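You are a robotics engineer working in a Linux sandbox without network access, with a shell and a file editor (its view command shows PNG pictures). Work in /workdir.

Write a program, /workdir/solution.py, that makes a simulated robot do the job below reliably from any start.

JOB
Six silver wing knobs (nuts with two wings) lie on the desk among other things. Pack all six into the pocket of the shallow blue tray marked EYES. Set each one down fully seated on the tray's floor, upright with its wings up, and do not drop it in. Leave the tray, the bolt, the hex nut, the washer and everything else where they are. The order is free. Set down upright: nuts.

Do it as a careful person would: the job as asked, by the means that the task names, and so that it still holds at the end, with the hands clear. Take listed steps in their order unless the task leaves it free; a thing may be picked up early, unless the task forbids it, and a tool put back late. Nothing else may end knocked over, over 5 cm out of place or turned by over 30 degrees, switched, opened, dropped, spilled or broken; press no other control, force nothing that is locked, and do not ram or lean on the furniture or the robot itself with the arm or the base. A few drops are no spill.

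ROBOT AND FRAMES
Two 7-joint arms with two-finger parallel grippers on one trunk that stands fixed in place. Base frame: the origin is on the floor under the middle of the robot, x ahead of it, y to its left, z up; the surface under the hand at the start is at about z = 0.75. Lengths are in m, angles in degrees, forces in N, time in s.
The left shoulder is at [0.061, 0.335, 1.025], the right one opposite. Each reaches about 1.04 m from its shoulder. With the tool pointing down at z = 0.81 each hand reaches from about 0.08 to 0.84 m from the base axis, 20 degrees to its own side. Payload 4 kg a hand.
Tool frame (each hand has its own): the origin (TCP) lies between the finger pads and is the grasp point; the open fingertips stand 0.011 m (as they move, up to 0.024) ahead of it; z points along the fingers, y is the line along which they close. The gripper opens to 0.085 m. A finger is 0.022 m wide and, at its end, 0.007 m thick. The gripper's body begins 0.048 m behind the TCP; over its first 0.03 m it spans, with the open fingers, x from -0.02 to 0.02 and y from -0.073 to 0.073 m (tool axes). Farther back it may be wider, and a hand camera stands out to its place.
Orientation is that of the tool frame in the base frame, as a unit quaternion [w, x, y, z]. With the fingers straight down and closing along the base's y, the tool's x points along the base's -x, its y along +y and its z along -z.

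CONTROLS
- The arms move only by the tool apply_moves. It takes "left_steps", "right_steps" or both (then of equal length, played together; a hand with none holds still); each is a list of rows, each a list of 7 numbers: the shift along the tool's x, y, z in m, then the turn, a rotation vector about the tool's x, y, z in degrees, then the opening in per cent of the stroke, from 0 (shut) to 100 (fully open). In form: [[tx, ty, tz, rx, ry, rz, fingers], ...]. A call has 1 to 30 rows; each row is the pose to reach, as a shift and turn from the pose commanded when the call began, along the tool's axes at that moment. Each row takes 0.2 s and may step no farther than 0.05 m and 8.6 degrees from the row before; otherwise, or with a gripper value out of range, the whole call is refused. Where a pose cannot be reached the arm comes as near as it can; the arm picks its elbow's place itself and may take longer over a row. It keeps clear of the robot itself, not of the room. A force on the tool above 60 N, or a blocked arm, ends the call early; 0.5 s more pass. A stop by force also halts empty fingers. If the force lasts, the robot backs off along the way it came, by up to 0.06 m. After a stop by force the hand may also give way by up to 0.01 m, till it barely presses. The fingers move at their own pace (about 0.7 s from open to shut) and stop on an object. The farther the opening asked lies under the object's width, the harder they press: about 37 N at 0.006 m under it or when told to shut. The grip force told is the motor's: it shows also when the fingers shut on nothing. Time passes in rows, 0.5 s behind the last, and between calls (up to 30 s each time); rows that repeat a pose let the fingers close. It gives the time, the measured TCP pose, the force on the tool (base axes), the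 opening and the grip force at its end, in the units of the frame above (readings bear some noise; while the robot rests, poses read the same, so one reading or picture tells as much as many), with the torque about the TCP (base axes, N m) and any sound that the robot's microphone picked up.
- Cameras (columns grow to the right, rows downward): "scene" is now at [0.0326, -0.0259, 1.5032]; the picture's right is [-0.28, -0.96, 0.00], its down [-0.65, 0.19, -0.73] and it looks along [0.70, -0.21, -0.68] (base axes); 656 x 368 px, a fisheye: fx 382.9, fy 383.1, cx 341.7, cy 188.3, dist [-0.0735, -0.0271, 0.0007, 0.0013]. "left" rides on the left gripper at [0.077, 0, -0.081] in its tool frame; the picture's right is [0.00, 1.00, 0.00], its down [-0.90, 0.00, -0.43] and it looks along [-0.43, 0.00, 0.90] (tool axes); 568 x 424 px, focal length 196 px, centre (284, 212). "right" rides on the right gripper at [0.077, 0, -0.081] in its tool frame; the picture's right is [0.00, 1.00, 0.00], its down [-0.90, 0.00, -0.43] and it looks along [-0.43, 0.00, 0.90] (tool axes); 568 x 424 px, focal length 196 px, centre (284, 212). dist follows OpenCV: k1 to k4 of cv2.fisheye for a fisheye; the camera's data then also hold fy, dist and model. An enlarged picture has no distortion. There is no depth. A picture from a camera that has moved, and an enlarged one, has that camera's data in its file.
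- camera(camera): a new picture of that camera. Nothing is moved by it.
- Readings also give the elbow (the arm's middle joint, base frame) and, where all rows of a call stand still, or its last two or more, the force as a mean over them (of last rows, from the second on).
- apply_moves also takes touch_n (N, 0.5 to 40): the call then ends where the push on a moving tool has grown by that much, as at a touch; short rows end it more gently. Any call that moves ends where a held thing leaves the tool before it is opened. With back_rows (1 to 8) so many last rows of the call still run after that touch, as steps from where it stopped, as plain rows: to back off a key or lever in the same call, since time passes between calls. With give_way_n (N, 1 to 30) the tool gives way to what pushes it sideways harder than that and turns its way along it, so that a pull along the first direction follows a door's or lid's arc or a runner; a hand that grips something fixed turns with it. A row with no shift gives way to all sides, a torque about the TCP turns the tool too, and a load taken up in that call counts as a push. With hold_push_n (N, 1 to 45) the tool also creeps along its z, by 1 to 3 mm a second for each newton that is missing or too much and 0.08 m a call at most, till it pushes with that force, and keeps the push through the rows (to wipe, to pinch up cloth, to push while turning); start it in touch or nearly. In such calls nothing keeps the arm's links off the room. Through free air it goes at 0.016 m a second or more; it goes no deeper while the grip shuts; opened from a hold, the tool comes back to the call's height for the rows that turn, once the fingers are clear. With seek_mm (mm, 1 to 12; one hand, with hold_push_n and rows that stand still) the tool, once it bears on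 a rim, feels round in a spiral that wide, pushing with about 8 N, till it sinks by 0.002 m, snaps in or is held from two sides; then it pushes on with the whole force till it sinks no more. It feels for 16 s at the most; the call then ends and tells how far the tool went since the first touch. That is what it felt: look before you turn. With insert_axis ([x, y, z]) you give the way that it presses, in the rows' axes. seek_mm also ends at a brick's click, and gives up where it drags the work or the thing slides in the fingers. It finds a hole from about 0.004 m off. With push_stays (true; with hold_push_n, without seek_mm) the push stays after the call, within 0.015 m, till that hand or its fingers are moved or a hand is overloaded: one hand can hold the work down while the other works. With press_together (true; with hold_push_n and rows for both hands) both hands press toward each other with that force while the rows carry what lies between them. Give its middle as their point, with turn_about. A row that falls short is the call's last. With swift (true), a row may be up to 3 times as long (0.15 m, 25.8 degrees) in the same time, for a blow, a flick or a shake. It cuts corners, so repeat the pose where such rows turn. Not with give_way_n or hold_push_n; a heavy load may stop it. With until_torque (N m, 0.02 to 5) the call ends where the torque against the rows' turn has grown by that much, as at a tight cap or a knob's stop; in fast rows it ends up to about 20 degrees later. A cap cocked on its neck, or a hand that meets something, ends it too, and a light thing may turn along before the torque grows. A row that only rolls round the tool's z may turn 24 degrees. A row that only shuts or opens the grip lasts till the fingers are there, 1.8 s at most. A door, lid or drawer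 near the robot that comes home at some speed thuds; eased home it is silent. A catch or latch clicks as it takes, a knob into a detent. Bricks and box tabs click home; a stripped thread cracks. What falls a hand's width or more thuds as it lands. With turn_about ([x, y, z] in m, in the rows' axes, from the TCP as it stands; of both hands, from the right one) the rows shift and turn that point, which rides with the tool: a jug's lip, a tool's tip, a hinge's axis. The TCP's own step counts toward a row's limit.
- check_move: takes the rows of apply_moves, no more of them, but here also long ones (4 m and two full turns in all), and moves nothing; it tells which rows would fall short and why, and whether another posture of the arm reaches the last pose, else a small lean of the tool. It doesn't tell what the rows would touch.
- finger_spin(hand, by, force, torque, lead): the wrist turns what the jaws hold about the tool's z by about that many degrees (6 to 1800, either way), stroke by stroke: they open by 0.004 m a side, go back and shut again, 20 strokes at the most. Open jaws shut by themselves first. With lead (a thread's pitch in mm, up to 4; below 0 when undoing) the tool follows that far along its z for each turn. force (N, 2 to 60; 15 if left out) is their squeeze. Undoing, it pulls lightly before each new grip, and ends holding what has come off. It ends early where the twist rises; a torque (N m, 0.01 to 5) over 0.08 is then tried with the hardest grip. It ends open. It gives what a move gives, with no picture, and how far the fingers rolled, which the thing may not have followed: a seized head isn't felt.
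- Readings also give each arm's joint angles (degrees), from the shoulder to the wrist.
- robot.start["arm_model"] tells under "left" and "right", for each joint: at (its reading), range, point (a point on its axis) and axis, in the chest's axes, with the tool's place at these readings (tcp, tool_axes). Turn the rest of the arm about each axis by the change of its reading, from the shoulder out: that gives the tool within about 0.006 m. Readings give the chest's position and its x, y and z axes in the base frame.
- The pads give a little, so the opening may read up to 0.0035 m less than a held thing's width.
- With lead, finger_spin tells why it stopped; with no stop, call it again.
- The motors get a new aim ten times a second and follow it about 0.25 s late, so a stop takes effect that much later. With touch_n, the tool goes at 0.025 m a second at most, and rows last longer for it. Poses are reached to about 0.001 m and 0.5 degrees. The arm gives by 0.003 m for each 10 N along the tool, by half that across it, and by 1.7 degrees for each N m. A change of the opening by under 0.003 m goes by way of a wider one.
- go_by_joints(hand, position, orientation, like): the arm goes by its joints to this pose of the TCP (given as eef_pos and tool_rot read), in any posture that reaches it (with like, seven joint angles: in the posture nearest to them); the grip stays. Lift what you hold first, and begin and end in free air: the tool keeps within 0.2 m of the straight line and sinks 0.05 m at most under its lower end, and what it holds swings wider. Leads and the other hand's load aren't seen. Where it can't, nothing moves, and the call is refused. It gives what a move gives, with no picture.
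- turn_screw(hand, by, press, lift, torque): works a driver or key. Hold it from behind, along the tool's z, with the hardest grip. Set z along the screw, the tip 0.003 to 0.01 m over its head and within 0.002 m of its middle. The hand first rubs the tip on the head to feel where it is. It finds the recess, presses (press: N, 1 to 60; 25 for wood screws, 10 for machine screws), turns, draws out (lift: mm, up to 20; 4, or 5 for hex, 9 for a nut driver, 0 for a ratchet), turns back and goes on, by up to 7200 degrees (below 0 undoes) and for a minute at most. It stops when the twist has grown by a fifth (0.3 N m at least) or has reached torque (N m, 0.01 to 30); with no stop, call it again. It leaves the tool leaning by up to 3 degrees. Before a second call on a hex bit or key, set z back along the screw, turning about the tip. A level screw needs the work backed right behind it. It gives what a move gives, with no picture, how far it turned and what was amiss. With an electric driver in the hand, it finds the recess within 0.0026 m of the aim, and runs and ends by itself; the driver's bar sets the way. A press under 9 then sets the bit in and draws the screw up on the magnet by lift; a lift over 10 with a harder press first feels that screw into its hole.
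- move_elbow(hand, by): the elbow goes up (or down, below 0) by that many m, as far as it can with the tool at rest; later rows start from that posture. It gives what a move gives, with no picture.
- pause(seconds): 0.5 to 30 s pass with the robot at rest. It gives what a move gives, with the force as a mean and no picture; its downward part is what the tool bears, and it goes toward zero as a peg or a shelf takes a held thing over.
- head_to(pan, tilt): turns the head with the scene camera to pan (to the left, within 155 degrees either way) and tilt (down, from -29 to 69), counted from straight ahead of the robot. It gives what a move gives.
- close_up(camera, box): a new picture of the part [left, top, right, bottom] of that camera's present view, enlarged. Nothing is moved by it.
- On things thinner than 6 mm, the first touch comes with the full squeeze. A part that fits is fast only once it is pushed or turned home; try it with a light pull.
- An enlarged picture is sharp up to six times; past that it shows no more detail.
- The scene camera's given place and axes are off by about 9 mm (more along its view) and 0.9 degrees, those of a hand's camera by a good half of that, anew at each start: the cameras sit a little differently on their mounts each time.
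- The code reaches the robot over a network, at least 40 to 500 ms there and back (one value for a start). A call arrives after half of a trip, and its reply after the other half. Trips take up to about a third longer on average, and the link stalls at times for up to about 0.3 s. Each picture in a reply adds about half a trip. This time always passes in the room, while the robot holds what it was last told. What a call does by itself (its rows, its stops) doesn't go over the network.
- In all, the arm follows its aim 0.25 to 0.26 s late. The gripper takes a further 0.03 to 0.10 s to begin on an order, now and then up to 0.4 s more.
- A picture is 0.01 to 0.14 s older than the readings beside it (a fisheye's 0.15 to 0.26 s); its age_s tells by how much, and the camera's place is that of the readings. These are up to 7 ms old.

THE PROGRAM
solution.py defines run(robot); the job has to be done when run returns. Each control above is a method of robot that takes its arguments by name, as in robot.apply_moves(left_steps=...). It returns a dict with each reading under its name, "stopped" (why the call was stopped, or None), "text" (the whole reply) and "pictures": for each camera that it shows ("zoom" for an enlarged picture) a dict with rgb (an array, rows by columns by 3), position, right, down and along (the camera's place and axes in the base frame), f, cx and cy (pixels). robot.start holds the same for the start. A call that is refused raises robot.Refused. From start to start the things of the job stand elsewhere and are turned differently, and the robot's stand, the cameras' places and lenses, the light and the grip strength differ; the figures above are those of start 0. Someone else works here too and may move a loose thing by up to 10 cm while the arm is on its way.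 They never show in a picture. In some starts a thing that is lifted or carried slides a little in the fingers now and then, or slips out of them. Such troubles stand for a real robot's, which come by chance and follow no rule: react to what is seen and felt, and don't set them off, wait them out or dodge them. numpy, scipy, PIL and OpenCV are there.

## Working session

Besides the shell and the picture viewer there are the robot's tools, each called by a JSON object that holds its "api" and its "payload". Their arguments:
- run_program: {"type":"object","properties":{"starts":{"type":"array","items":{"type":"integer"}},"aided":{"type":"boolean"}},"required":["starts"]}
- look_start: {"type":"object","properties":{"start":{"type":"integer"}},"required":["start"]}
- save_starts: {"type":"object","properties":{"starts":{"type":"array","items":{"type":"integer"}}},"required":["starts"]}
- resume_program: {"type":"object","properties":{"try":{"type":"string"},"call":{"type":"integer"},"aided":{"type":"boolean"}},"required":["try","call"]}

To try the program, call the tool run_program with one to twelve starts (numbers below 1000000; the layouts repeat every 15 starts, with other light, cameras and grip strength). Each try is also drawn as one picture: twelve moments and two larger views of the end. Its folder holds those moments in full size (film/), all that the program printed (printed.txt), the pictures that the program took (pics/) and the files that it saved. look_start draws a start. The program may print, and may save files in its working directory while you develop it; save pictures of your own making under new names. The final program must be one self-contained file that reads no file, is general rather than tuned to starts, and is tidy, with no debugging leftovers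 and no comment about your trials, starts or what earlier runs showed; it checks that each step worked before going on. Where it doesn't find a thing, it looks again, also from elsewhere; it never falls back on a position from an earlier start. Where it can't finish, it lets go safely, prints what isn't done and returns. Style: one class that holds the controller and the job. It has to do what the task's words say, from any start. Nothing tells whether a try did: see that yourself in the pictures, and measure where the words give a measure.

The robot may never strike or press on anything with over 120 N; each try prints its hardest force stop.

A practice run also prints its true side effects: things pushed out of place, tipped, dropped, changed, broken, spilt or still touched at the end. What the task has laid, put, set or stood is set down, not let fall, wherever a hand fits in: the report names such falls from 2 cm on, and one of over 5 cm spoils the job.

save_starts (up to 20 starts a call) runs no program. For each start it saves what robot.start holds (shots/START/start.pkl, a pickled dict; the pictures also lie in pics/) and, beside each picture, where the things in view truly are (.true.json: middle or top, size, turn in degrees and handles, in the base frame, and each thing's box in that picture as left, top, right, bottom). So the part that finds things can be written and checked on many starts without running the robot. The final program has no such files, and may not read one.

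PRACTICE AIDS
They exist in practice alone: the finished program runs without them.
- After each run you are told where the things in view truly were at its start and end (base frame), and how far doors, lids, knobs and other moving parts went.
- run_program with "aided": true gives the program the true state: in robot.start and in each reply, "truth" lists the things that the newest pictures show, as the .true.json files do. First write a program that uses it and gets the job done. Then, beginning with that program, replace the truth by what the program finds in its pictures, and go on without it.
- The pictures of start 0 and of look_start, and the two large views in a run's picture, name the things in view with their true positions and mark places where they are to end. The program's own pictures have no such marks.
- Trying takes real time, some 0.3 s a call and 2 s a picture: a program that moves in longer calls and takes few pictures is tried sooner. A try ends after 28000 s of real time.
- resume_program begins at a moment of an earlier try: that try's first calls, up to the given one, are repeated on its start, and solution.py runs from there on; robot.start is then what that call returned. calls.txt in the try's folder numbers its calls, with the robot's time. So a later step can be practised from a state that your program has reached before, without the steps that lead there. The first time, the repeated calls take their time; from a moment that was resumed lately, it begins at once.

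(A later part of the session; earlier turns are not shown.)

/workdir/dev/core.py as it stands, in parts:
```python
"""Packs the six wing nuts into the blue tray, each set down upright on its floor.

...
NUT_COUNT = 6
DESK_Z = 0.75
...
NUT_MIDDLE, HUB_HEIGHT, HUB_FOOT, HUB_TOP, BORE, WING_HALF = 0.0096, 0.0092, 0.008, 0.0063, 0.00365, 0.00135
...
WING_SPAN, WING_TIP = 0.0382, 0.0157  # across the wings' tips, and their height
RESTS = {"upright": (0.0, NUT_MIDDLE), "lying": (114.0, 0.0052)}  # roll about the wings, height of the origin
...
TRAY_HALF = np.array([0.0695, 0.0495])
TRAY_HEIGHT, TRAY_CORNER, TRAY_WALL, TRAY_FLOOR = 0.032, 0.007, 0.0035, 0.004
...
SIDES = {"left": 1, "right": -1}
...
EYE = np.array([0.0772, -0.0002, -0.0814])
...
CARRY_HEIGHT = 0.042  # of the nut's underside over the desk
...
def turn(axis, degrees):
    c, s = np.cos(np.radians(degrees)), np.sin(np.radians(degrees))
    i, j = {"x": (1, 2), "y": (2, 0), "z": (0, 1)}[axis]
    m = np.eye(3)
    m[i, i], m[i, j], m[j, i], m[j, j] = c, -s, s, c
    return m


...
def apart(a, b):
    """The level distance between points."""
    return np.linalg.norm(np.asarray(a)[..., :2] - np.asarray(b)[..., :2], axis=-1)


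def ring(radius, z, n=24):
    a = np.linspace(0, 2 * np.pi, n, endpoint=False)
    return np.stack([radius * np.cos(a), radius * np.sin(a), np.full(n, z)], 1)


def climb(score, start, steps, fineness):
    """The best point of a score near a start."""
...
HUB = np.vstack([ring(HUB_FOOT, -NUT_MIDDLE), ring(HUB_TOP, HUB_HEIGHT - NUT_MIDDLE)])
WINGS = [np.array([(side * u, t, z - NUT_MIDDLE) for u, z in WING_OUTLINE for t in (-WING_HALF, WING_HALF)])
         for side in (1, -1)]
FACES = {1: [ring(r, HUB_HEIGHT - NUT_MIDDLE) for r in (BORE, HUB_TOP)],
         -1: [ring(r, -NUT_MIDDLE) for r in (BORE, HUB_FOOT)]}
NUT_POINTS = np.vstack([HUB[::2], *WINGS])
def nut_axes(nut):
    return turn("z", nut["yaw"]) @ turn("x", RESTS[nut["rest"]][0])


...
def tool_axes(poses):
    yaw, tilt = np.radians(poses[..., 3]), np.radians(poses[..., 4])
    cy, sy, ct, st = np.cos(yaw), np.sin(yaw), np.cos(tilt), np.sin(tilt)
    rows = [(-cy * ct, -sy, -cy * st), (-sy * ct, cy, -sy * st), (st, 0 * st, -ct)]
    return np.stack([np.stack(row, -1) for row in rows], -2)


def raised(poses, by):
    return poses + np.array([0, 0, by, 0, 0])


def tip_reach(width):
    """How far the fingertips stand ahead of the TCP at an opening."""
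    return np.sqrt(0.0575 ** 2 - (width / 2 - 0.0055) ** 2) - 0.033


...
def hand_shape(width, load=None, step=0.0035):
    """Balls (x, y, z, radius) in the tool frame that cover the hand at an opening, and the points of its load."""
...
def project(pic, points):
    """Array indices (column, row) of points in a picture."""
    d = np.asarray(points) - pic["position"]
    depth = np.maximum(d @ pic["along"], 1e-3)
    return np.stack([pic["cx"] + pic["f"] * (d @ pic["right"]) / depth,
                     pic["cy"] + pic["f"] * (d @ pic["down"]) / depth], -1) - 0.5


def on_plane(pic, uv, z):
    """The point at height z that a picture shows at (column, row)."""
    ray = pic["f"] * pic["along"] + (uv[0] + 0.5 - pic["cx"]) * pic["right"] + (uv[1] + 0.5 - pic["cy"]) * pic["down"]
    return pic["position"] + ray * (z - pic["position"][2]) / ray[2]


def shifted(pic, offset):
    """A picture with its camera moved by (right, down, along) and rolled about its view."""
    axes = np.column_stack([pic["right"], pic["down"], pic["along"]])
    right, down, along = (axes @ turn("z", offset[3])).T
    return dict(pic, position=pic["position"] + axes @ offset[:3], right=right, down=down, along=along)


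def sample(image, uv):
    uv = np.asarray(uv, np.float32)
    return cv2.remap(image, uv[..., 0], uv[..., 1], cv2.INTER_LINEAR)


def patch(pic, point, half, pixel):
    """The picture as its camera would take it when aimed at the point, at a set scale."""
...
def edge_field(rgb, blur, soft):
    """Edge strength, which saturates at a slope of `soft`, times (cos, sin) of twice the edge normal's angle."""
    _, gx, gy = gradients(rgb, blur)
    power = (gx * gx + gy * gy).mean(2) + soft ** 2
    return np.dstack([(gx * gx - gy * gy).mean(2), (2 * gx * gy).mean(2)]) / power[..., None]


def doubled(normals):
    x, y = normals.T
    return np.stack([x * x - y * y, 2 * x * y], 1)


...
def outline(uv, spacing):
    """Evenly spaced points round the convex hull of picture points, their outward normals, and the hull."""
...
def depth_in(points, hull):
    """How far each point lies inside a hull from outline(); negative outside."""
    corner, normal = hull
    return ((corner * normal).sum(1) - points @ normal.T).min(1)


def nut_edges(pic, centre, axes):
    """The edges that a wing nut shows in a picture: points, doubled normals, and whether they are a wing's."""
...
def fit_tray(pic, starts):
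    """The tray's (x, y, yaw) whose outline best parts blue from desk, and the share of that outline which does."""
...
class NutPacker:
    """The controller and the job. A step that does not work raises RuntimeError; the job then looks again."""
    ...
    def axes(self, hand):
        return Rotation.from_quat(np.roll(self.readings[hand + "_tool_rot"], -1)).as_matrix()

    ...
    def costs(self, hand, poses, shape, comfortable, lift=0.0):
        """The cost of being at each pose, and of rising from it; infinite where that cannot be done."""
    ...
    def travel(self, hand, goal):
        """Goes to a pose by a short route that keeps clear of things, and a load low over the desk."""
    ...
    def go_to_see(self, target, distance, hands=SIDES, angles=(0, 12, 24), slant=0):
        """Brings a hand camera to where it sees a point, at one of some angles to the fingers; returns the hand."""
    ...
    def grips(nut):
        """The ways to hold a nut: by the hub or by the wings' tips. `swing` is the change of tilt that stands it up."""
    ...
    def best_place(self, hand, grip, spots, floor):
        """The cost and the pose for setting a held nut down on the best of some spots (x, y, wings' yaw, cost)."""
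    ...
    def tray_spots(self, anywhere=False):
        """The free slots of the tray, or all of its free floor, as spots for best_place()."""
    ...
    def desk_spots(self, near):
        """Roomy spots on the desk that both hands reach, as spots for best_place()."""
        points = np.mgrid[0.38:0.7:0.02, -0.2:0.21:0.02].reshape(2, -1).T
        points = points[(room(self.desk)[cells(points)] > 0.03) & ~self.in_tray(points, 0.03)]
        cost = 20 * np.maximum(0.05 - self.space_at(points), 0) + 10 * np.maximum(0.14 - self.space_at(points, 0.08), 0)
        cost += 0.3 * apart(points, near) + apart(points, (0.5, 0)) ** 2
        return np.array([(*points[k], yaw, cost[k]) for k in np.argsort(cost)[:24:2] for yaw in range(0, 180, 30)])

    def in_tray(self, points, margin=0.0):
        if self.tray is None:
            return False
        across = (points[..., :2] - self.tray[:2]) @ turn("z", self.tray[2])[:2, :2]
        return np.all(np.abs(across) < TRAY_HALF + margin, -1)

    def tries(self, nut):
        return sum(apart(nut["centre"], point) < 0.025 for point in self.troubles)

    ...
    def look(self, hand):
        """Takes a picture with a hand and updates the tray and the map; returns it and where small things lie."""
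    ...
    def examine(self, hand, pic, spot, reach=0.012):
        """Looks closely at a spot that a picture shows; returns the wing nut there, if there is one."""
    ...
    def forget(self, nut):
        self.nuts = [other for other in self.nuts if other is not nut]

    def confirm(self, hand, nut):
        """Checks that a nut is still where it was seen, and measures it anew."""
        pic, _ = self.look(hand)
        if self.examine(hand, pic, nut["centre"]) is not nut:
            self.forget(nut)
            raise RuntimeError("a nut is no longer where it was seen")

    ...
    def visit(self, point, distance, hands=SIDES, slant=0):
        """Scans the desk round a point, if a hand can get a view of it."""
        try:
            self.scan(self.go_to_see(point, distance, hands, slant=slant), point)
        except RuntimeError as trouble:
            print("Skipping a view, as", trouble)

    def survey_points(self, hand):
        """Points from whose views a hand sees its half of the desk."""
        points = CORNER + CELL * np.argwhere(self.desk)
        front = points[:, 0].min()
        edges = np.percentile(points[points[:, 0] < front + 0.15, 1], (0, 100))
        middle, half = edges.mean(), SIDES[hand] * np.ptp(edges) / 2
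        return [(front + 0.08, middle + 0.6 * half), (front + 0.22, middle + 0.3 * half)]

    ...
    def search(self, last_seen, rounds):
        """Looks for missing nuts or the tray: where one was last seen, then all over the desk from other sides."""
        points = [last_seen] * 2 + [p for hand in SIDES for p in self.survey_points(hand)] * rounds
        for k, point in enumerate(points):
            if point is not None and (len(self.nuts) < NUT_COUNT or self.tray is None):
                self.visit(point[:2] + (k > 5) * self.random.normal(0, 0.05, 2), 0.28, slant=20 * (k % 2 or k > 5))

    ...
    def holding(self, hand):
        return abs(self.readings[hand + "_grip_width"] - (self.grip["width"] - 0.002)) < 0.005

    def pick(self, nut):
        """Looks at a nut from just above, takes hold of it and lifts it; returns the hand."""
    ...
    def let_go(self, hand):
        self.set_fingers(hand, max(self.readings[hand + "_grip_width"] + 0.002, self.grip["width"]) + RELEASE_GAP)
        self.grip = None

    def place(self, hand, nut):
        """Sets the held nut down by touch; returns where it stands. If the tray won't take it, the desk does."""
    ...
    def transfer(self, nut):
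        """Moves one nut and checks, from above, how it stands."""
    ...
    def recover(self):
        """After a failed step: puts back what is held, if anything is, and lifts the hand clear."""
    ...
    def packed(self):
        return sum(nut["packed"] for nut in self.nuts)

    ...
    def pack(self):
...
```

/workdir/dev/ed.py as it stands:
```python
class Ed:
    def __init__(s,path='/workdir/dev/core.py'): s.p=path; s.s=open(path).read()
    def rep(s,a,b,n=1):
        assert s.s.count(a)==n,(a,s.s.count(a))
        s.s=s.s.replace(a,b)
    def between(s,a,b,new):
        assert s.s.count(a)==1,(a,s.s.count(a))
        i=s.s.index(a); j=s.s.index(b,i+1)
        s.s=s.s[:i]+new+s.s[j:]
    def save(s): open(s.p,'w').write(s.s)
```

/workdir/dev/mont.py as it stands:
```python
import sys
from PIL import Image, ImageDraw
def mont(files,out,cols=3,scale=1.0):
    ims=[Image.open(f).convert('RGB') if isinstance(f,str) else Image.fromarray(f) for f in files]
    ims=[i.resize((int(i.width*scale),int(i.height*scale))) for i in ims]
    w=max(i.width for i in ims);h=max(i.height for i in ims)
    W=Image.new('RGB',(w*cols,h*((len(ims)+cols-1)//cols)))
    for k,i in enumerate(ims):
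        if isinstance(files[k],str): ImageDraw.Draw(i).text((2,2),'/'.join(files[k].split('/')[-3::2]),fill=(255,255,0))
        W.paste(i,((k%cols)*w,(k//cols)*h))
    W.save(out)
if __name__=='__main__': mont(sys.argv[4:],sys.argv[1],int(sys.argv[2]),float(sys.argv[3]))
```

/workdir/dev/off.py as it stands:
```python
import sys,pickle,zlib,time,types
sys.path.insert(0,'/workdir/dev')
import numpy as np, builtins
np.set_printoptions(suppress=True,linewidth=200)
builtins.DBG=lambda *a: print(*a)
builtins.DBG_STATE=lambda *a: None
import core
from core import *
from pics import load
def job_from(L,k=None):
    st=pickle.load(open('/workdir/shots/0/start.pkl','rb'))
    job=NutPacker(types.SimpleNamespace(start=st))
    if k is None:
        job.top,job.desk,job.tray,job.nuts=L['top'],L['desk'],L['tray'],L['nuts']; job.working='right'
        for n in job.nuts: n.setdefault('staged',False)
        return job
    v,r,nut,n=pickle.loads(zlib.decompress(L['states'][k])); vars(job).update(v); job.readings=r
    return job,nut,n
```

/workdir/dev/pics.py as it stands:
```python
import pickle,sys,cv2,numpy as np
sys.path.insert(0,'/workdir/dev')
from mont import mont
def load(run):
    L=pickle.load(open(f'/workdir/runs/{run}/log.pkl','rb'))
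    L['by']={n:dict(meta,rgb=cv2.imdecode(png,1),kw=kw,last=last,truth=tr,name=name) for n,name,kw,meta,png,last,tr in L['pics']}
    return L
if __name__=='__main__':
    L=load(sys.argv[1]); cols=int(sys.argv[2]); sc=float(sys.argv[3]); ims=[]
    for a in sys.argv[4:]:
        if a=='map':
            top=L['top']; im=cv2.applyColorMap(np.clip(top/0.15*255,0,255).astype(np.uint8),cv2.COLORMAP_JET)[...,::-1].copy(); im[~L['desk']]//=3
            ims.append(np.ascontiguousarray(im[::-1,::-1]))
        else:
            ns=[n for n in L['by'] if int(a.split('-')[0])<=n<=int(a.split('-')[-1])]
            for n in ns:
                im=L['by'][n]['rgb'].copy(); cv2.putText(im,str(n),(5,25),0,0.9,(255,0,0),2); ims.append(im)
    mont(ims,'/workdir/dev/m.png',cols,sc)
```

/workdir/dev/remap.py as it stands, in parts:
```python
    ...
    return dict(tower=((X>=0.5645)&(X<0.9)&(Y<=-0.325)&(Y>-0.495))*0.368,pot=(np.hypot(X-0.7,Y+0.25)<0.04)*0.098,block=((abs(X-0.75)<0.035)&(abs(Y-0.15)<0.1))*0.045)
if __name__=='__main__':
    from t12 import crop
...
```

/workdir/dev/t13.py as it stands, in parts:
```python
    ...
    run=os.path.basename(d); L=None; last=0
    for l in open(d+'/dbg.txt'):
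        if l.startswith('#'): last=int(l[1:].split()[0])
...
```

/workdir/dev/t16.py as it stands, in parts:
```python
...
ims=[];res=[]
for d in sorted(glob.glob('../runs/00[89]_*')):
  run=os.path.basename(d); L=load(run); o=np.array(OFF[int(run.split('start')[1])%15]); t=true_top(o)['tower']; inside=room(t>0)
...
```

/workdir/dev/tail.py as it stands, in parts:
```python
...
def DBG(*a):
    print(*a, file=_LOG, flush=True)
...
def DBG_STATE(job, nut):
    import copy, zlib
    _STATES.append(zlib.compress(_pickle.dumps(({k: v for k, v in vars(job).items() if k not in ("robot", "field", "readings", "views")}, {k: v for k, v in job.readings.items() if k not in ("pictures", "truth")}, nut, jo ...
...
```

View /workdir/dev/m.png

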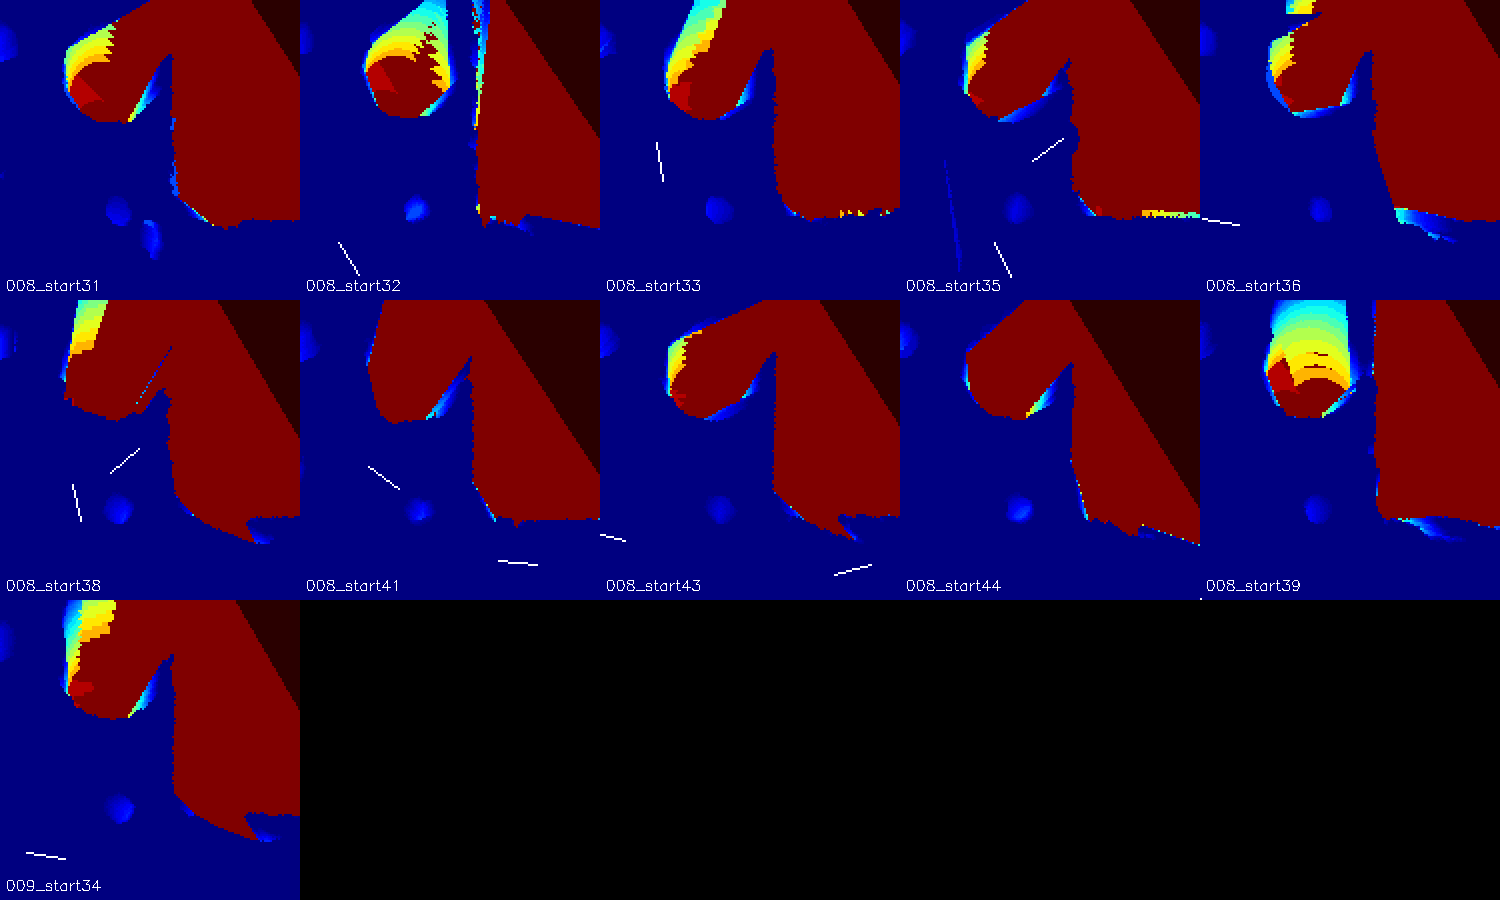

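```bash
cd /workdir/dev && python - <<'EOF'
from ed import Ed
e=Ed()
e.rep('''RESTS = {"upright": (0.0, NUT_MIDDLE), "lying": (114.0, 0.0052)}  # roll about the wings, height of the origin''','''RESTS = {"upright": (0, NUT_MIDDLE), "on its hub": (90, 0.0062), "on its tips": (114, 0.0052)}  # roll, origin's height''')
e.rep('''        on_wing.append(np.full(seen.sum(), wing))
    return np.vstack(points), doubled(np.vstack(normals)), np.concatenate(on_wing)''','''        parts.append(np.full(seen.sum(), k))
    return np.vstack(points), doubled(np.vstack(normals)), np.concatenate(parts)''')
e.rep("points, normals, on_wing = [], [], []","points, normals, parts = [], [], []")
e.save()
EOF
cat > t17.py <<'EOF'
from off import *
import re,glob,os,builtins
from multiprocessing import Pool
builtins.DBG=lambda *a:None
def fits(pic, near, floor, reach=0.012):
    view = patch(pic, np.array([near[0], near[1], floor + 0.008]), 0.026 + reach, 0.0004)
    fine = edge_field(view["rgb"], 1.0, 0.02)
    coarse = cv2.GaussianBlur(fine, (0, 0), 1.2)
    span = np.arange(-reach, reach + 1e-6, 0.0008) / 0.0004
    shifts = np.stack(np.meshgrid(span, span), -1).reshape(-1, 1, 2)
    found = []
    for rest, (roll, height) in RESTS.items():
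        start = np.array([near[0], near[1], floor + height])
        def agreement(v):
            points, angles, parts = nut_edges(view, (v[0], v[1], start[2]), turn("z", v[2]) @ turn("x", roll))
            return (sample(fine, points[None])[0] * angles).sum(1), parts, angles, points
        trials = []
        for yaw in range(0, 360 if roll else 180, 8 if roll else 6):
            points, angles, _ = nut_edges(view, start, turn("z", yaw) @ turn("x", roll))
            scores = sample(coarse, points + shifts).reshape(len(shifts), -1) @ angles.ravel().astype(np.float32)
            centre = on_plane(view, project(view, start) + shifts[scores.argmax(), 0], start[2])
            trials.append((scores.max() / len(points), centre[0], centre[1], yaw))
        for trial in sorted(trials)[-2:]:
            v = climb(lambda v: agreement(v)[0].mean(), trial[1:], (0.0006, 0.0006, 2.5), 0.1)
            e,parts,angles,points = agreement(v)
            found.append(dict(v=v,rest=rest,e=e,parts=parts,angles=angles,points=points))
    return found,view['rgb']
def work(d):
    run=os.path.basename(d); L=load(run); last=0; out=[]
    rng=np.random.default_rng(0)
    for l in open(d+'/dbg.txt'):
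        if l.startswith('#'): last=int(l[1:].split()[0])
        if l.strip().startswith('fit'):
            f=eval(l[l.index('[(') :]); near=np.array(re.search(r'\[([^\]]*)\]',l).group(1).split(),float)
            p=L['by'][last]; b=max(f,key=lambda x:x[3])
            T=sorted([t for t in p['truth'] if t['name']=='wing nut'],key=lambda t:apart(t['centre'],near))
            t=T[0] if T and apart(T[0]['centre'],near)<0.02 else None
            if t is None and b[3]<0.40: continue
            if t is not None and t['tilt']<10 and b[3]>0.62 and rng.random()>0.1: continue
            floor=0.754 if (t and t['foot_top_z'][0]>0.752) else 0.75
            found,rgb=fits(shifted(p,L['mounts'][p['kw']['camera']]),near,floor)
            out.append(dict(run=run,n=last,t=t,found=found,rgb=rgb,near=near))
    return out
if __name__=='__main__':
    with Pool(2) as P: R=sum(P.map(work,sorted(glob.glob('../runs/00[89]_*'))[::-1],1),[])
    pickle.dump(R,open('fits.pkl','wb')); print(len(R))
EOF
time OMP_NUM_THREADS=1 python t17.py
```

```text
386
real	5m14.889s
user	9m32.498s
sys	0m6.918s
```

```bash
cd /workdir/dev && cat > t18.py <<'EOF'
from off import *
from mont import mont
R=pickle.load(open('fits.pkl','rb'))
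def feats(f,rgb):
    e,p,a=f['e'],f['parts'],f['angles']; ang=np.arctan2(a[:,1],a[:,0])
    m=lambda s: e[s].mean() if s.sum()>2 else np.nan
    dirs=[np.average(e,weights=np.maximum(np.cos(ang-t),0)) for t in np.radians(np.arange(0,360,30))]
    return np.array([e.mean(),m((p==1)|(p==2)),m(p==0),m(p==3),m(p==4),min(dirs)])
rows=[]
for r in R:
    b=max(r['found'],key=lambda f:f['e'].mean()); t=r['t']
    ok=t is not None and apart(t['centre'],b['v'])<0.006
    cls='F' if t is None else ('miss' if not ok else ('U' if t['tilt']<10 else 'L' if t['tilt']>80 else 'odd'))
    r.update(b=b,cls=cls,F=feats(b,r['rgb']))
print('all wings hub bore face mindir')
for cls in ('U','L','odd','miss','F'):
    for up in (True,False):
        F=np.array([r['F'] for r in R if r['cls']==cls and (r['b']['rest']=='upright')==up])
        if len(F): print(cls,'fit upright' if up else 'fit lying',len(F)); print(np.round(np.nanpercentile(F,[0,5,50] if cls in 'UL' else [50,95,100],axis=0),2))
print([(r['t']['tilt'],r['b']['rest'][7:],round(1000*apart(r['t']['centre'],r['b']['v'])),round((r['b']['v'][2]-r['t']['yaw']+90)%180-90)) for r in R if r['cls']=='L'])
fig=np.full((500,500,3),255,np.uint8)
for r in R:
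    c={'U':(0,160,0),'L':(0,0,255),'odd':(200,150,0),'miss':(0,200,200),'F':(255,0,0)}[r['cls']]
    cv2.circle(fig,(int((r['F'][0]-0.3)*800),int(450-r['F'][5]*600)),3,c,-1 if r['b']['rest']=='upright' else 1)
for v in (0.4,0.5,0.6,0.7): cv2.line(fig,(int((v-0.3)*800),0),(int((v-0.3)*800),500),(200,200,200),1)
for v in (0,0.1,0.2,0.3,0.4,0.5): cv2.line(fig,(0,int(450-v*600)),(500,int(450-v*600)),(200,200,200),1); cv2.putText(fig,str(v),(0,int(450-v*600)),0,0.4,(0,0,0),1)
ims=[]
for r in sorted([r for r in R if r['cls'] in('L',)],key=lambda r:r['F'][5])[:9]+sorted([r for r in R if r['cls']=='F'],key=lambda r:-r['F'][5])[:9]+sorted([r for r in R if r['cls'] in('miss',)],key=lambda r:-r['F'][5])[:9]:
    im=r['rgb'].copy()
    for q in r['b']['points'].astype(int): im[np.clip(q[1],0,189),np.clip(q[0],0,189)]=(255,0,0)
    cv2.putText(im,'%s %.2f %.2f %s'%(r['cls'],r['F'][0],r['F'][5],r['t']['tilt'] if r['t'] else ''),(2,12),0,0.45,(255,255,0),1); ims.append(cv2.resize(im,(166,166)))
ims+= [np.zeros((166,166,3),np.uint8)]*(27-len(ims))
g=np.vstack([np.hstack(ims[i:i+9]) for i in (0,9,18)])
cv2.imwrite('m.png',np.hstack([fig[:498],g])[...,::-1])
EOF
python t18.py 2>&1 | grep -v Warn
```

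```text
  return fnb._ureduce(a,
all wings hub bore face mindir
U fit upright 140
[[0.5  0.16 0.47 0.38 0.19 0.36]
 [0.54 0.32 0.51 0.81 0.37 0.4 ]
 [0.65 0.51 0.66 0.95 0.82 0.57]]
U fit lying 1
[[ 0.39  0.24  0.48  0.98   nan -0.02]
 [ 0.39  0.24  0.48  0.98   nan -0.02]
 [ 0.39  0.24  0.48  0.98   nan -0.02]]
L fit lying 36
[[ 0.6   0.5   0.27  0.12 -0.12  0.23]
 [ 0.61  0.65  0.33  0.31  0.38  0.38]
 [ 0.72  0.78  0.62  0.77  0.83  0.58]]
odd fit upright 2
[[0.48 0.59 0.36 0.55 0.34 0.15]
 [0.5  0.63 0.43 0.82 0.45 0.21]
 [0.5  0.64 0.44 0.85 0.46 0.22]]
miss fit upright 1
[[ 0.44  0.54  0.45  0.27  0.35 -0.09]
 [ 0.44  0.54  0.45  0.27  0.35 -0.09]
 [ 0.44  0.54  0.45  0.27  0.35 -0.09]]
miss fit lying 10
[[0.55 0.65 0.5  0.57 0.66 0.39]
 [0.69 0.78 0.7  0.91 0.85 0.59]
 [0.71 0.84 0.7  0.92 0.86 0.59]]
F fit upright 53
[[0.41 0.55 0.37 0.19 0.46 0.08]
 [0.47 0.67 0.72 0.68 0.81 0.22]
 [0.51 0.76 0.75 0.81 0.92 0.26]]
F fit lying 143
[[0.46 0.5  0.34 0.6  0.53 0.18]
 [0.58 0.64 0.58 0.95 0.91 0.36]
 [0.64 0.66 0.72 0.98 0.96 0.4 ]]
[(90, 'hub', 1, 1), (90, 'hub', 0, -2), (90, 'hub', 1, -2), (90, 'hub', 2, 1), (90, 'hub', 0, 1), (90, 'hub', 1, 2), (90, 'hub', 3, 1), (90, 'hub', 2, -1), (90, 'hub', 1, -1), (114, 'tips', 4, 2), (90, 'hub', 2, 0), (90, 'hub', 2, 0), (90, 'hub', 3, 0), (90, 'hub', 2, 0), (90, 'hub', 3, 1), (90, 'hub', 2, 1), (90, 'hub', 2, 1), (90, 'hub', 2, 1), (90, 'hub', 3, 0), (90, 'hub', 1, 2), (90, 'hub', 2, 0), (114, 'tips', 5, 1), (90, 'hub', 2, 0), (90, 'hub', 3, 0), (114, 'tips', 3, 0), (114, 'tips', 4, 0), (114, 'tips', 4, 0), (114, 'hub', 3, 4), (114, 'tips', 3, 0), (114, 'tips', 1, 0), (90, 'hub', 1, -1), (90, 'hub', 1, -1), (90, 'hub', 0, -2), (90, 'hub', 1, 0), (90, 'hub', 1, 0), (90, 'hub', 1, 0)]
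```

View /workdir/dev/m.png

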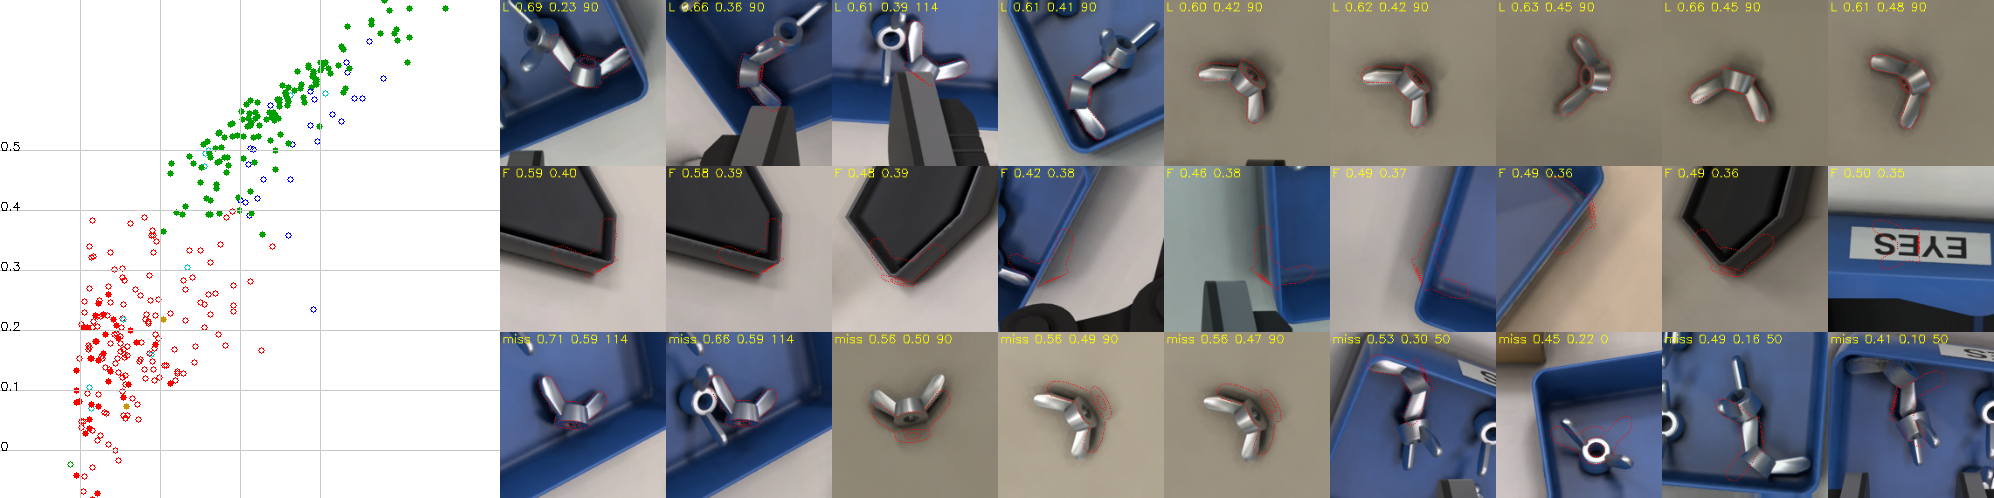

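```bash
cd /workdir/dev && python - <<'EOF'
import pickle,numpy as np
from ed import Ed
R=pickle.load(open('fits.pkl','rb'))
def sc(f):
    w=np.maximum(f['angles']@np.array([np.cos(np.radians(np.arange(0,360,30))),np.sin(np.radians(np.arange(0,360,30)))]),0)
    return (f['e'].mean()+(f['e']@w/w.sum(0)).min())/2
for name,sel in (('U',lambda t:t and t['tilt']<10),('L',lambda t:t and t['tilt']>80),('odd',lambda t:t and 10<t['tilt']<80),('F',lambda t:not t)):
    S=np.array([[max(sc(f) for f in r['found'] if (f['rest']=='upright')==u) for u in (True,False)] for r in R if sel(r['t'])])
    print(name,len(S),'upright',np.round(np.percentile(S[:,0],[0,2,5,50,95,100]),2),'lying',np.round(np.percentile(S[:,1],[0,5,10,50,95,100]),2))
e=Ed()
e.between("def nut_edges(pic, centre, axes):","def fit_tray(",'''def nut_edges(pic, centre, axes):
    """The edges that a wing nut shows in a picture, as points and doubled normals."""
    shapes = [HUB, *WINGS, *FACES[1 if (pic["position"] - centre) @ axes[:, 2] > 0 else -1]]
    uv = np.split(project(pic, np.vstack(shapes) @ axes.T + centre), np.cumsum([len(s) for s in shapes])[:-1])
    hub, left, right, bore, face = (outline(u, 2.5) for u in uv)
    points, normals = [], []
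    for line in (hub, left, right, bore, face):
        covers = [hub] if line is left or line is right else [left, right]
        seen = np.all([depth_in(line[0], cover[2]) < -1 for cover in covers], 0)
        if line is face:
            seen &= depth_in(line[0], hub[2]) > 2
        points.append(line[0][seen])
        normals.append(line[1][seen])
    return np.vstack(points), doubled(np.vstack(normals))


def fit_nut(pic, near, floor, reach):
    """The wing nut, upright or lying, that explains the edges near a point; or None.

    Edges must agree in all directions, as those of a straight rim or a bolt do not.
    """
    view = patch(pic, np.array([near[0], near[1], floor + 0.008]), 0.026 + reach, 0.0004)
    fine = edge_field(view["rgb"], 1.0, 0.02)
    coarse = cv2.GaussianBlur(fine, (0, 0), 1.2)
    span = np.arange(-reach, reach + 1e-6, 0.0008) / 0.0004
    shifts = np.stack(np.meshgrid(span, span), -1).reshape(-1, 1, 2)
    best, nut = 0.0, None
    for rest, (roll, height) in RESTS.items():
        start = np.array([near[0], near[1], floor + height])

        def agreement(v):
            points, angles = nut_edges(view, (v[0], v[1], start[2]), turn("z", v[2]) @ turn("x", roll))
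            return (sample(fine, points[None])[0] * angles).sum(1), angles

        trials = []
        for yaw in range(0, 360 if roll else 180, 8 if roll else 6):
            points, angles = nut_edges(view, start, turn("z", yaw) @ turn("x", roll))
            scores = sample(coarse, points + shifts).reshape(len(shifts), -1) @ angles.ravel().astype(np.float32)
            centre = on_plane(view, project(view, start) + shifts[scores.argmax(), 0], start[2])
            trials.append((scores.max() / len(points), centre[0], centre[1], yaw))
        for trial in sorted(trials)[-2:]:
            v = climb(lambda v: agreement(v)[0].mean(), trial[1:], (0.0006, 0.0006, 2.5), 0.1)
            edges, angles = agreement(v)
            directions = np.maximum(angles @ ring(1, 0, 12)[:, :2].T, 0)
            score = (edges.mean() + (edges @ directions / directions.sum(0)).min()) / 2
            DBG_all = locals().get("DBG_all", []) + [(rest, np.round(v[:2], 4).tolist(), round(v[2]), round(float(score), 2))]
            if score > max(best, 0.5 if roll else 0.4):
                best, nut = score, dict(centre=np.array([v[0], v[1], start[2]]), yaw=v[2], rest=rest, floor=floor)
        if best > 0.5 and not roll:
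            break
    DBG("      fit", np.round(near[:2], 3), nut and nut["rest"], max(DBG_all[:2], key=lambda f: f[3]), max(DBG_all[2:], key=lambda f: f[3], default=None))
    return nut


''')
e.rep('''        if nut["score"] < (0.45 if nut["rest"] == "upright" else 0.5) or nut["wings"] < 0.25:
''','''        if nut is None:
''')
e.save()
EOF
```

```text
U 142 upright [0.1  0.45 0.48 0.6  0.8  0.83] lying [0.13 0.15 0.17 0.21 0.36 0.44]
L 41 upright [0.13 0.15 0.17 0.27 0.41 0.43] lying [0.46 0.51 0.51 0.64 0.89 0.9 ]
odd 7 upright [0.18 0.18 0.19 0.25 0.34 0.36] lying [0.29 0.3  0.31 0.36 0.41 0.42]
F 196 upright [-0.16 -0.13 -0.12  0.05  0.31  0.36] lying [-0.02  0.01  0.08  0.32  0.43  0.49]
```

```bash
cd /workdir/dev && python - <<'EOF'
from ed import Ed
e=Ed()
e.rep('''            if score > max(best, 0.5 if roll else 0.4):
                best, nut = score, dict(centre=np.array([v[0], v[1], start[2]]), yaw=v[2], rest=rest, floor=floor)
''','''            if score > best:
                best, nut = score, dict(centre=np.array([v[0], v[1], start[2]]), yaw=v[2], rest=rest, floor=floor)
''')
e.rep('''default=None))
    return nut
''','''default=None))
    return nut if nut and best > (0.4 if nut["rest"] == "upright" else 0.5) else None
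''')
e.rep('''TILTS = (0, 10, -10, 17, -17, 24, -24, 31, -31, 38, -38, 45)
SKEWS = (0, 17, -17)
PICK_GAP, RELEASE_GAP = 0.012, 0.005  # how much wider than the nut the fingers open
''','''
# The holds on a nut: the point between the pads, its width there, what the grip then reads, and a cost.
HOLDS = {"hub": ((0, 0, 0), 2 * HUB_FOOT, 0.013, 0.0),
         "tips": ((0, 0, WING_TIP - NUT_MIDDLE), WING_SPAN, 0.0372, 0.3),
         "fore wing": ((0.018, 0, WING_TIP - NUT_MIDDLE), 2 * WING_HALF, 0.0027, 0.6),
         "hind wing": ((-0.018, 0, WING_TIP - NUT_MIDDLE), 2 * WING_HALF, 0.0027, 0.6),
         "ends": ((0, 0, 0), 2 * NUT_MIDDLE, 0.014, 0.6)}
TILTS = (0, 10, -10, 17, -17, 24, -24, 31, -31, 38, -38, 45)
SKEWS = (0, 17, -17)
WIDE_GAP, NARROW_GAP = 0.012, 0.005  # how much wider than the nut the fingers open
''')
e.between("    @staticmethod\n    def grips(nut):","    def best_place(","")
e.rep('''def arm_shape(side, poses):''','''def grips(nut):
    """The ways to hold a nut. `skew` is the hand's yaw less the nut's, `swing` a change of tilt that stands it up."""
    upright = nut["rest"] == "upright"
    if upright:
        skews = {"hub": SKEWS, "tips": np.add(SKEWS, 90), "fore wing": (0,), "hind wing": (0,)}
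        ways = [(hold, skew, tilt, 0) for hold in skews for skew in skews[hold] for tilt in TILTS]
    else:
        skews = {"tips": (90, -90), "ends": (0, 180)}
        ways = [(hold, skew, tilt, 0) for hold in skews for skew in skews[hold] for tilt in TILTS[:7]]
        ways += [("tips", -90, 52, -90), ("tips", 90, -40, 90)]
    for hold, skew, tilt, swing in ways:
        point, width, reading, cost = HOLDS[hold]
        cost += 0.3 * (tilt / 30) ** 2 + 0.15 * (skew % 90 != 0) + 0.05 * (tilt < 0) + 2 * (not upright and not swing)
        poses = np.array([(0, 0, 0, nut["yaw"] + skew + k, tilt) for k in range(-720, 721, 180 if upright else 360)])
        axes = tool_axes(poses)
        held = axes[0].T @ nut_axes(nut)
        if upright and hold != "hub":
            centre = (0, 0, tip_reach(width) - 0.008) - held @ point
        else:
            low_corner = np.array([-0.011 * np.sign(tilt), 0, tip_reach(width)])
            centre = low_corner * (min(abs(tilt) / 44, 1), 1, 1) - held @ point
            centre += axes[0, 2] * (nut["centre"][2] - nut["floor"] - 0.001 * upright - (centre - low_corner) @ axes[0, 2])
        poses[:, :3] = nut["centre"] - axes @ centre
        for gap, more in ((WIDE_GAP, 0.0), (NARROW_GAP, 0.4)):
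            yield dict(poses=poses, skew=skew, tilt=tilt, swing=swing, width=width, opening=width + gap, hold=hold,
                       reading=reading, cost=cost + more, centre=centre, load=NUT_POINTS @ held.T + centre)


def arm_shape(side, poses):''')
e.rep('hand_shape(grip["width"] + RELEASE_GAP, grip["load"])','hand_shape(grip["width"] + NARROW_GAP, grip["load"])')
e.rep('self.grip["width"]) + RELEASE_GAP)','self.grip["width"]) + NARROW_GAP)')
e.rep('self.openings[hand] = grip["width"] + PICK_GAP','self.openings[hand] = grip["opening"]',2)
e.between("    def best_transfer(","    # ----------------------------------------------------------------------------------------------- looking",'''    def best_pick(self, hand, grip, doubt):
        """The cost of taking a nut with a grip, the hand, and the grip with its best pose."""
        cost = self.costs(hand, grip["poses"], hand_shape(grip["opening"]), 0.012, 0.06) + grip["cost"]
        change = np.abs(grip["poses"][:, 3:] - self.pose(hand)[3:])
        cost += 0.0003 * change[:, 0] + 0.1 * (change.max(1) > 20) + 0.15 * (hand != self.working)
        cost += doubt * self.random.random(len(cost))
        return cost.min(), hand, dict(grip, pose=grip["poses"][cost.argmin()])

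    def best_transfer(self, nut, picks, tray_too=True):
        """Of some picks, the one with the best place for the nut: its cost, hand, grip, pose and floor.

        A slot of the tray comes first, then a handier spot on the desk, and last any other room in the tray.
        """
        destinations = [(1.2 + nut["moves"], self.desk_spots(nut["centre"]), DESK_Z)]
        if tray_too and nut["rest"] == "upright":
            destinations += [(toll, self.tray_spots(toll > 0), DESK_Z + TRAY_FLOOR) for toll in (0, 2.1)]
        best = (HOPELESS,)
        for toll, spots, floor in sorted(destinations, key=lambda d: d[0]):
            for cost, hand, grip in sorted(picks, key=lambda pick: pick[0])[:24]:
                if len(spots) and toll + cost + 0.3 < best[0]:
                    more, pose = self.best_place(hand, grip, spots, floor)
                    if toll + cost + more < best[0]:
                        best = (toll + cost + more, hand, grip, pose, floor)
                        DBG_best = "toll %.1f pick %.2f place %.2f" % (toll, cost, more)
        DBG("  plan", np.round(nut["centre"], 4), round(nut["yaw"]), nut["rest"], *((best[1], best[2]["hold"], np.round(best[2]["pose"], 3), "skew", best[2]["skew"], "open", round(best[2]["opening"], 3), "->", np.round(best[3], 3), DBG_best) if len(best) > 1 else ["NONE"]))
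        return best

    def plan(self, nut):
        """The hand and the grip with which to take a nut; awkward grips are weighed only if the plain ones won't do."""
        DBG_STATE(self, nut)
        self.target = nut
        for awkward, enough in ((0.3, 1.0), (np.inf, HOPELESS)):
            picks = [self.best_pick(hand, grip, 0.3 * self.tries(nut))
                     for grip in grips(nut) if grip["cost"] < awkward for hand in SIDES]
            best = self.best_transfer(nut, picks)
            if best[0] < enough:
                return best[1:3]
        raise RuntimeError("no grip and place suit a nut")

    def plan_place(self, hand, nut, tray_too):
        """The pose at which to set the held nut down, and the pose above it from which to do so."""
        best = self.best_transfer(nut, [(0, hand, self.grip)], tray_too)
        if best[0] == HOPELESS:
            raise RuntimeError("there is no place for the nut in hand")
        pose, floor = best[3:]
        return pose, raised(pose, CARRY_HEIGHT + DESK_Z - floor)

''')
e.between("        pose, floor = self.best_transfer(nut, [(0, hand, self.grip)], tray_too)[2:]\n        for _ in range(4):","    def let_go(",'''        pose, above = self.plan_place(hand, nut, tray_too)
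        for _ in range(4):
            self.travel(hand, above)
            self.grip["pose"] = pose
            self.look(hand)
            pose, above = self.plan_place(hand, nut, tray_too)
            if apart(pose, self.grip["pose"]) < 0.008 and abs(pose[3] - self.grip["pose"][3]) < 15:
                break
        self.travel(hand, above)
        return pose

''')
e.rep("OVERSHOOT = 0.004 ","HOPELESS = 9.0  # the cost from which a way to move a nut is not tried\nOVERSHOOT = 0.004 ")
e.rep('dict(packed=False, staged=False)','dict(moves=0)')
e.rep('''        return abs(self.readings[hand + "_grip_width"] - (self.grip["width"] - 0.002)) < 0.005
''','''        return abs(self.readings[hand + "_grip_width"] - self.grip["reading"]) < 0.0012 + 0.15 * self.grip["reading"]
''')
e.between("    def transfer(self, nut):","    def recover(",'''    def transfer(self, nut):
        """Moves one nut and checks, from above, how it stands."""
        hand = self.pick(nut)
        skew = self.grip["skew"]
        spot = self.place(hand, nut)
        nut.update(centre=spot, yaw=self.pose(hand)[3] - skew, moves=nut["moves"] + 1)
        self.nuts.append(nut)
        self.target = None
        self.confirm(self.go_to_see(spot, 0.22), nut)

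''')
e.between("    def next_nut(self):","    def pack(self):",'''    def is_packed(self, nut):
        """Whether a nut stands in the tray. One that fell in is set down anew, unless no grip reaches it."""
        return self.in_tray(nut["centre"]) and nut["rest"] == "upright" and (nut["moves"] or self.tries(nut) > 1)

    def unpacked(self):
        return NUT_COUNT - sum(bool(self.is_packed(nut)) for nut in self.nuts)

    def next_nut(self):
        """Of the nuts still to do: first those that lie loose in the tray, then those nearest the working hand."""
        todo = [nut for nut in self.nuts if not self.is_packed(nut) and self.tries(nut) < 6]
        side = SIDES[self.working]
        return min(todo, default=None,
                   key=lambda nut: (self.tries(nut) // 2, not self.in_tray(nut["centre"]), -side * nut["centre"][1]))

    def inspect(self):
        """Looks into the tray once more and measures every nut anew."""
        hand = self.go_to_see(self.tray, 0.22, angles=(0, 12))
        pic, _ = self.look(hand)
        for nut in list(self.nuts):
            if self.examine(hand, pic, nut["centre"], 0.006) is not nut:
                self.forget(nut)

''')
e.rep("            if self.packed() == NUT_COUNT:\n                self.inspect()","            if not self.unpacked():\n                self.inspect()")
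e.rep('''        if self.packed() == NUT_COUNT:
            print("All six wing nuts stand upright in the tray.")
        else:
            print(f"Not done: {NUT_COUNT - self.packed()} of the six wing nuts are not set down in the tray.")
''','''        if self.unpacked():
            print(f"Not done: {self.unpacked()} of the six wing nuts do not stand upright in the tray.")
        else:
            print("All six wing nuts stand upright in the tray.")
''')
e.rep('''        lowest = min(start[2], goal[2])
''','''        lowest = min(start[2], goal[2])
        if ends[1] < -0.002:
            raise RuntimeError(f"there is no room for the {hand} hand where it is to go")
''')
e.rep('''                raise RuntimeError(f"the {hand} hand did not get where it was sent: {stopped or 'out of reach'}")
''','''                raise RuntimeError(f"the {hand} hand did not get where it was sent: {stopped or 'out of reach'}")
            if self.grip and not self.holding(hand):
                raise RuntimeError("the nut left the fingers")
''')
e.rep('''            cost += 0.005 * slant * self.random.random(len(cost)) + np.where(poses[:, 2] < DESK_Z + 0.07, np.inf, 0)
''','''            cost += np.where(poses[:, 2] < DESK_Z + 0.07, np.inf, 0) + stale
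''')
e.rep('''        poses[:, :3] = (target[0], target[1], DESK_Z) - distance * sight - axes @ EYE
''','''        eyes = (target[0], target[1], DESK_Z) - distance * sight
        poses[:, :3] = eyes - axes @ EYE
        stale = sum(0.015 * slant * np.exp(-apart(eyes, place) / 0.05) for place, _ in self.views)
''')
e.rep('''        """Brings a hand camera to where it sees a point, at one of some angles to the fingers; returns the hand."""''','''        """Brings a hand camera to where it sees a point, at one of some angles to the fingers; returns the hand.

        A slanting view is taken from a side from which there was none lately.
        """''')
e.between("    def search(self, last_seen, rounds):","    # --------------------------------------------------------------------------------------------------- job",'''    def search(self, last_seen, rounds):
        """Looks for missing nuts or the tray: where one was last seen, then all over the desk from other sides."""
        points = [last_seen] * 2 + [p for hand in SIDES for p in self.survey_points(hand)] * rounds
        for k, point in enumerate(points):
            if point is not None and (len(self.nuts) < NUT_COUNT or self.tray is None):
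                self.visit(point[:2] + (k > 5) * self.random.normal(0, 0.05, 2), 0.26, slant=0 if k == 1 else 24)

''')
e.save()
EOF
cat > mc.py <<'EOF'
from remap import *
import sys
from multiprocessing import Pool
J=pickle.load(open(sys.argv[1],'rb'))
st=pickle.load(open('/workdir/shots/0/start.pkl','rb'))
box=lambda p,lo,hi: np.linalg.norm(np.maximum(np.maximum(np.array(lo)-p,p-np.array(hi)),0))
def work(run):
    v,o=J[run]; job=NutPacker(types.SimpleNamespace(start=st)); vars(job).update(v); job.nuts=[]; job.troubles=[]
    rng=np.random.default_rng(int(run[-2:])); out=[]; total=0
    while len(out)<int(sys.argv[2]):
        p=rng.uniform((0.395,-0.395),(0.665,0.25)); q=(p+o-job.tray[:2])@turn('z',job.tray[2])[:2,:2]
        d=[box(p,(0.5645,-0.495),(0.94,-0.325)),box(p,(0.66,-0.29),(0.74,-0.21)),box(p,(0.715,0.05),(0.785,0.25)),box(q,-TRAY_HALF,TRAY_HALF),apart(p,(0.56,-0.26))-0.008,apart(p,(0.49,-0.025))-0.008,apart(p,(0.53,0.1))-0.025]
        if min(d)<0.032: continue
        total+=1
        if min(d[:3])>0.085 and min(d[3:])>0.04: continue
        nut=dict(centre=np.r_[p+o,0.7596],yaw=rng.uniform(0,180),rest='upright',floor=0.75,moves=0); job.nuts=[nut]; job.target=nut
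        best={}
        for g in grips(nut):
            if g['cost']>best.get(g['hold'][-4:],9): continue
            c=min(job.best_pick(h,g,0)[0] for h in SIDES); best[g['hold'][-4:]]=min(c,best.get(g['hold'][-4:],9))
        out.append((run[-2:],p,nut['yaw'],best))
    return out,total
with Pool(2) as P: R=P.map(work,list(J),1)
total=sum(r[1] for r in R); R=sum((r[0] for r in R),[])
C=np.array([[b[k] for k in('hub','tips','wing')] for *_,b in R])
print('nuts',total,'hard',len(R),'no hub',(C[:,0]>4).sum(),'no hub/tips',(C[:,:2].min(1)>4).sum(),'none',(C.min(1)>4).sum())
print([(r[0],np.round(r[1],3).tolist(),round(r[2])) for r,c in zip(R,C) if c.min()>4])
EOF
time OMP_NUM_THREADS=1 python mc.py maps.pkl 30
```

```text
nuts 1244 hard 330 no hub 63 no hub/tips 21 none 13
[('31', [0.51, -0.328], 51), ('31', [0.59, -0.288], 49), ('32', [0.598, -0.286], 34), ('33', [0.598, -0.277], 177), ('35', [0.614, -0.29], 176), ('36', [0.519, -0.384], 178), ('41', [0.605, -0.283], 167), ('41', [0.61, -0.275], 21), ('43', [0.624, -0.251], 29), ('44', [0.627, -0.29], 108), ('44', [0.515, -0.391], 32), ('44', [0.521, -0.284], 35), ('39', [0.625, -0.282], 54)]
real	4m53.936s
user	8m57.860s
sys	0m1.653s
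```

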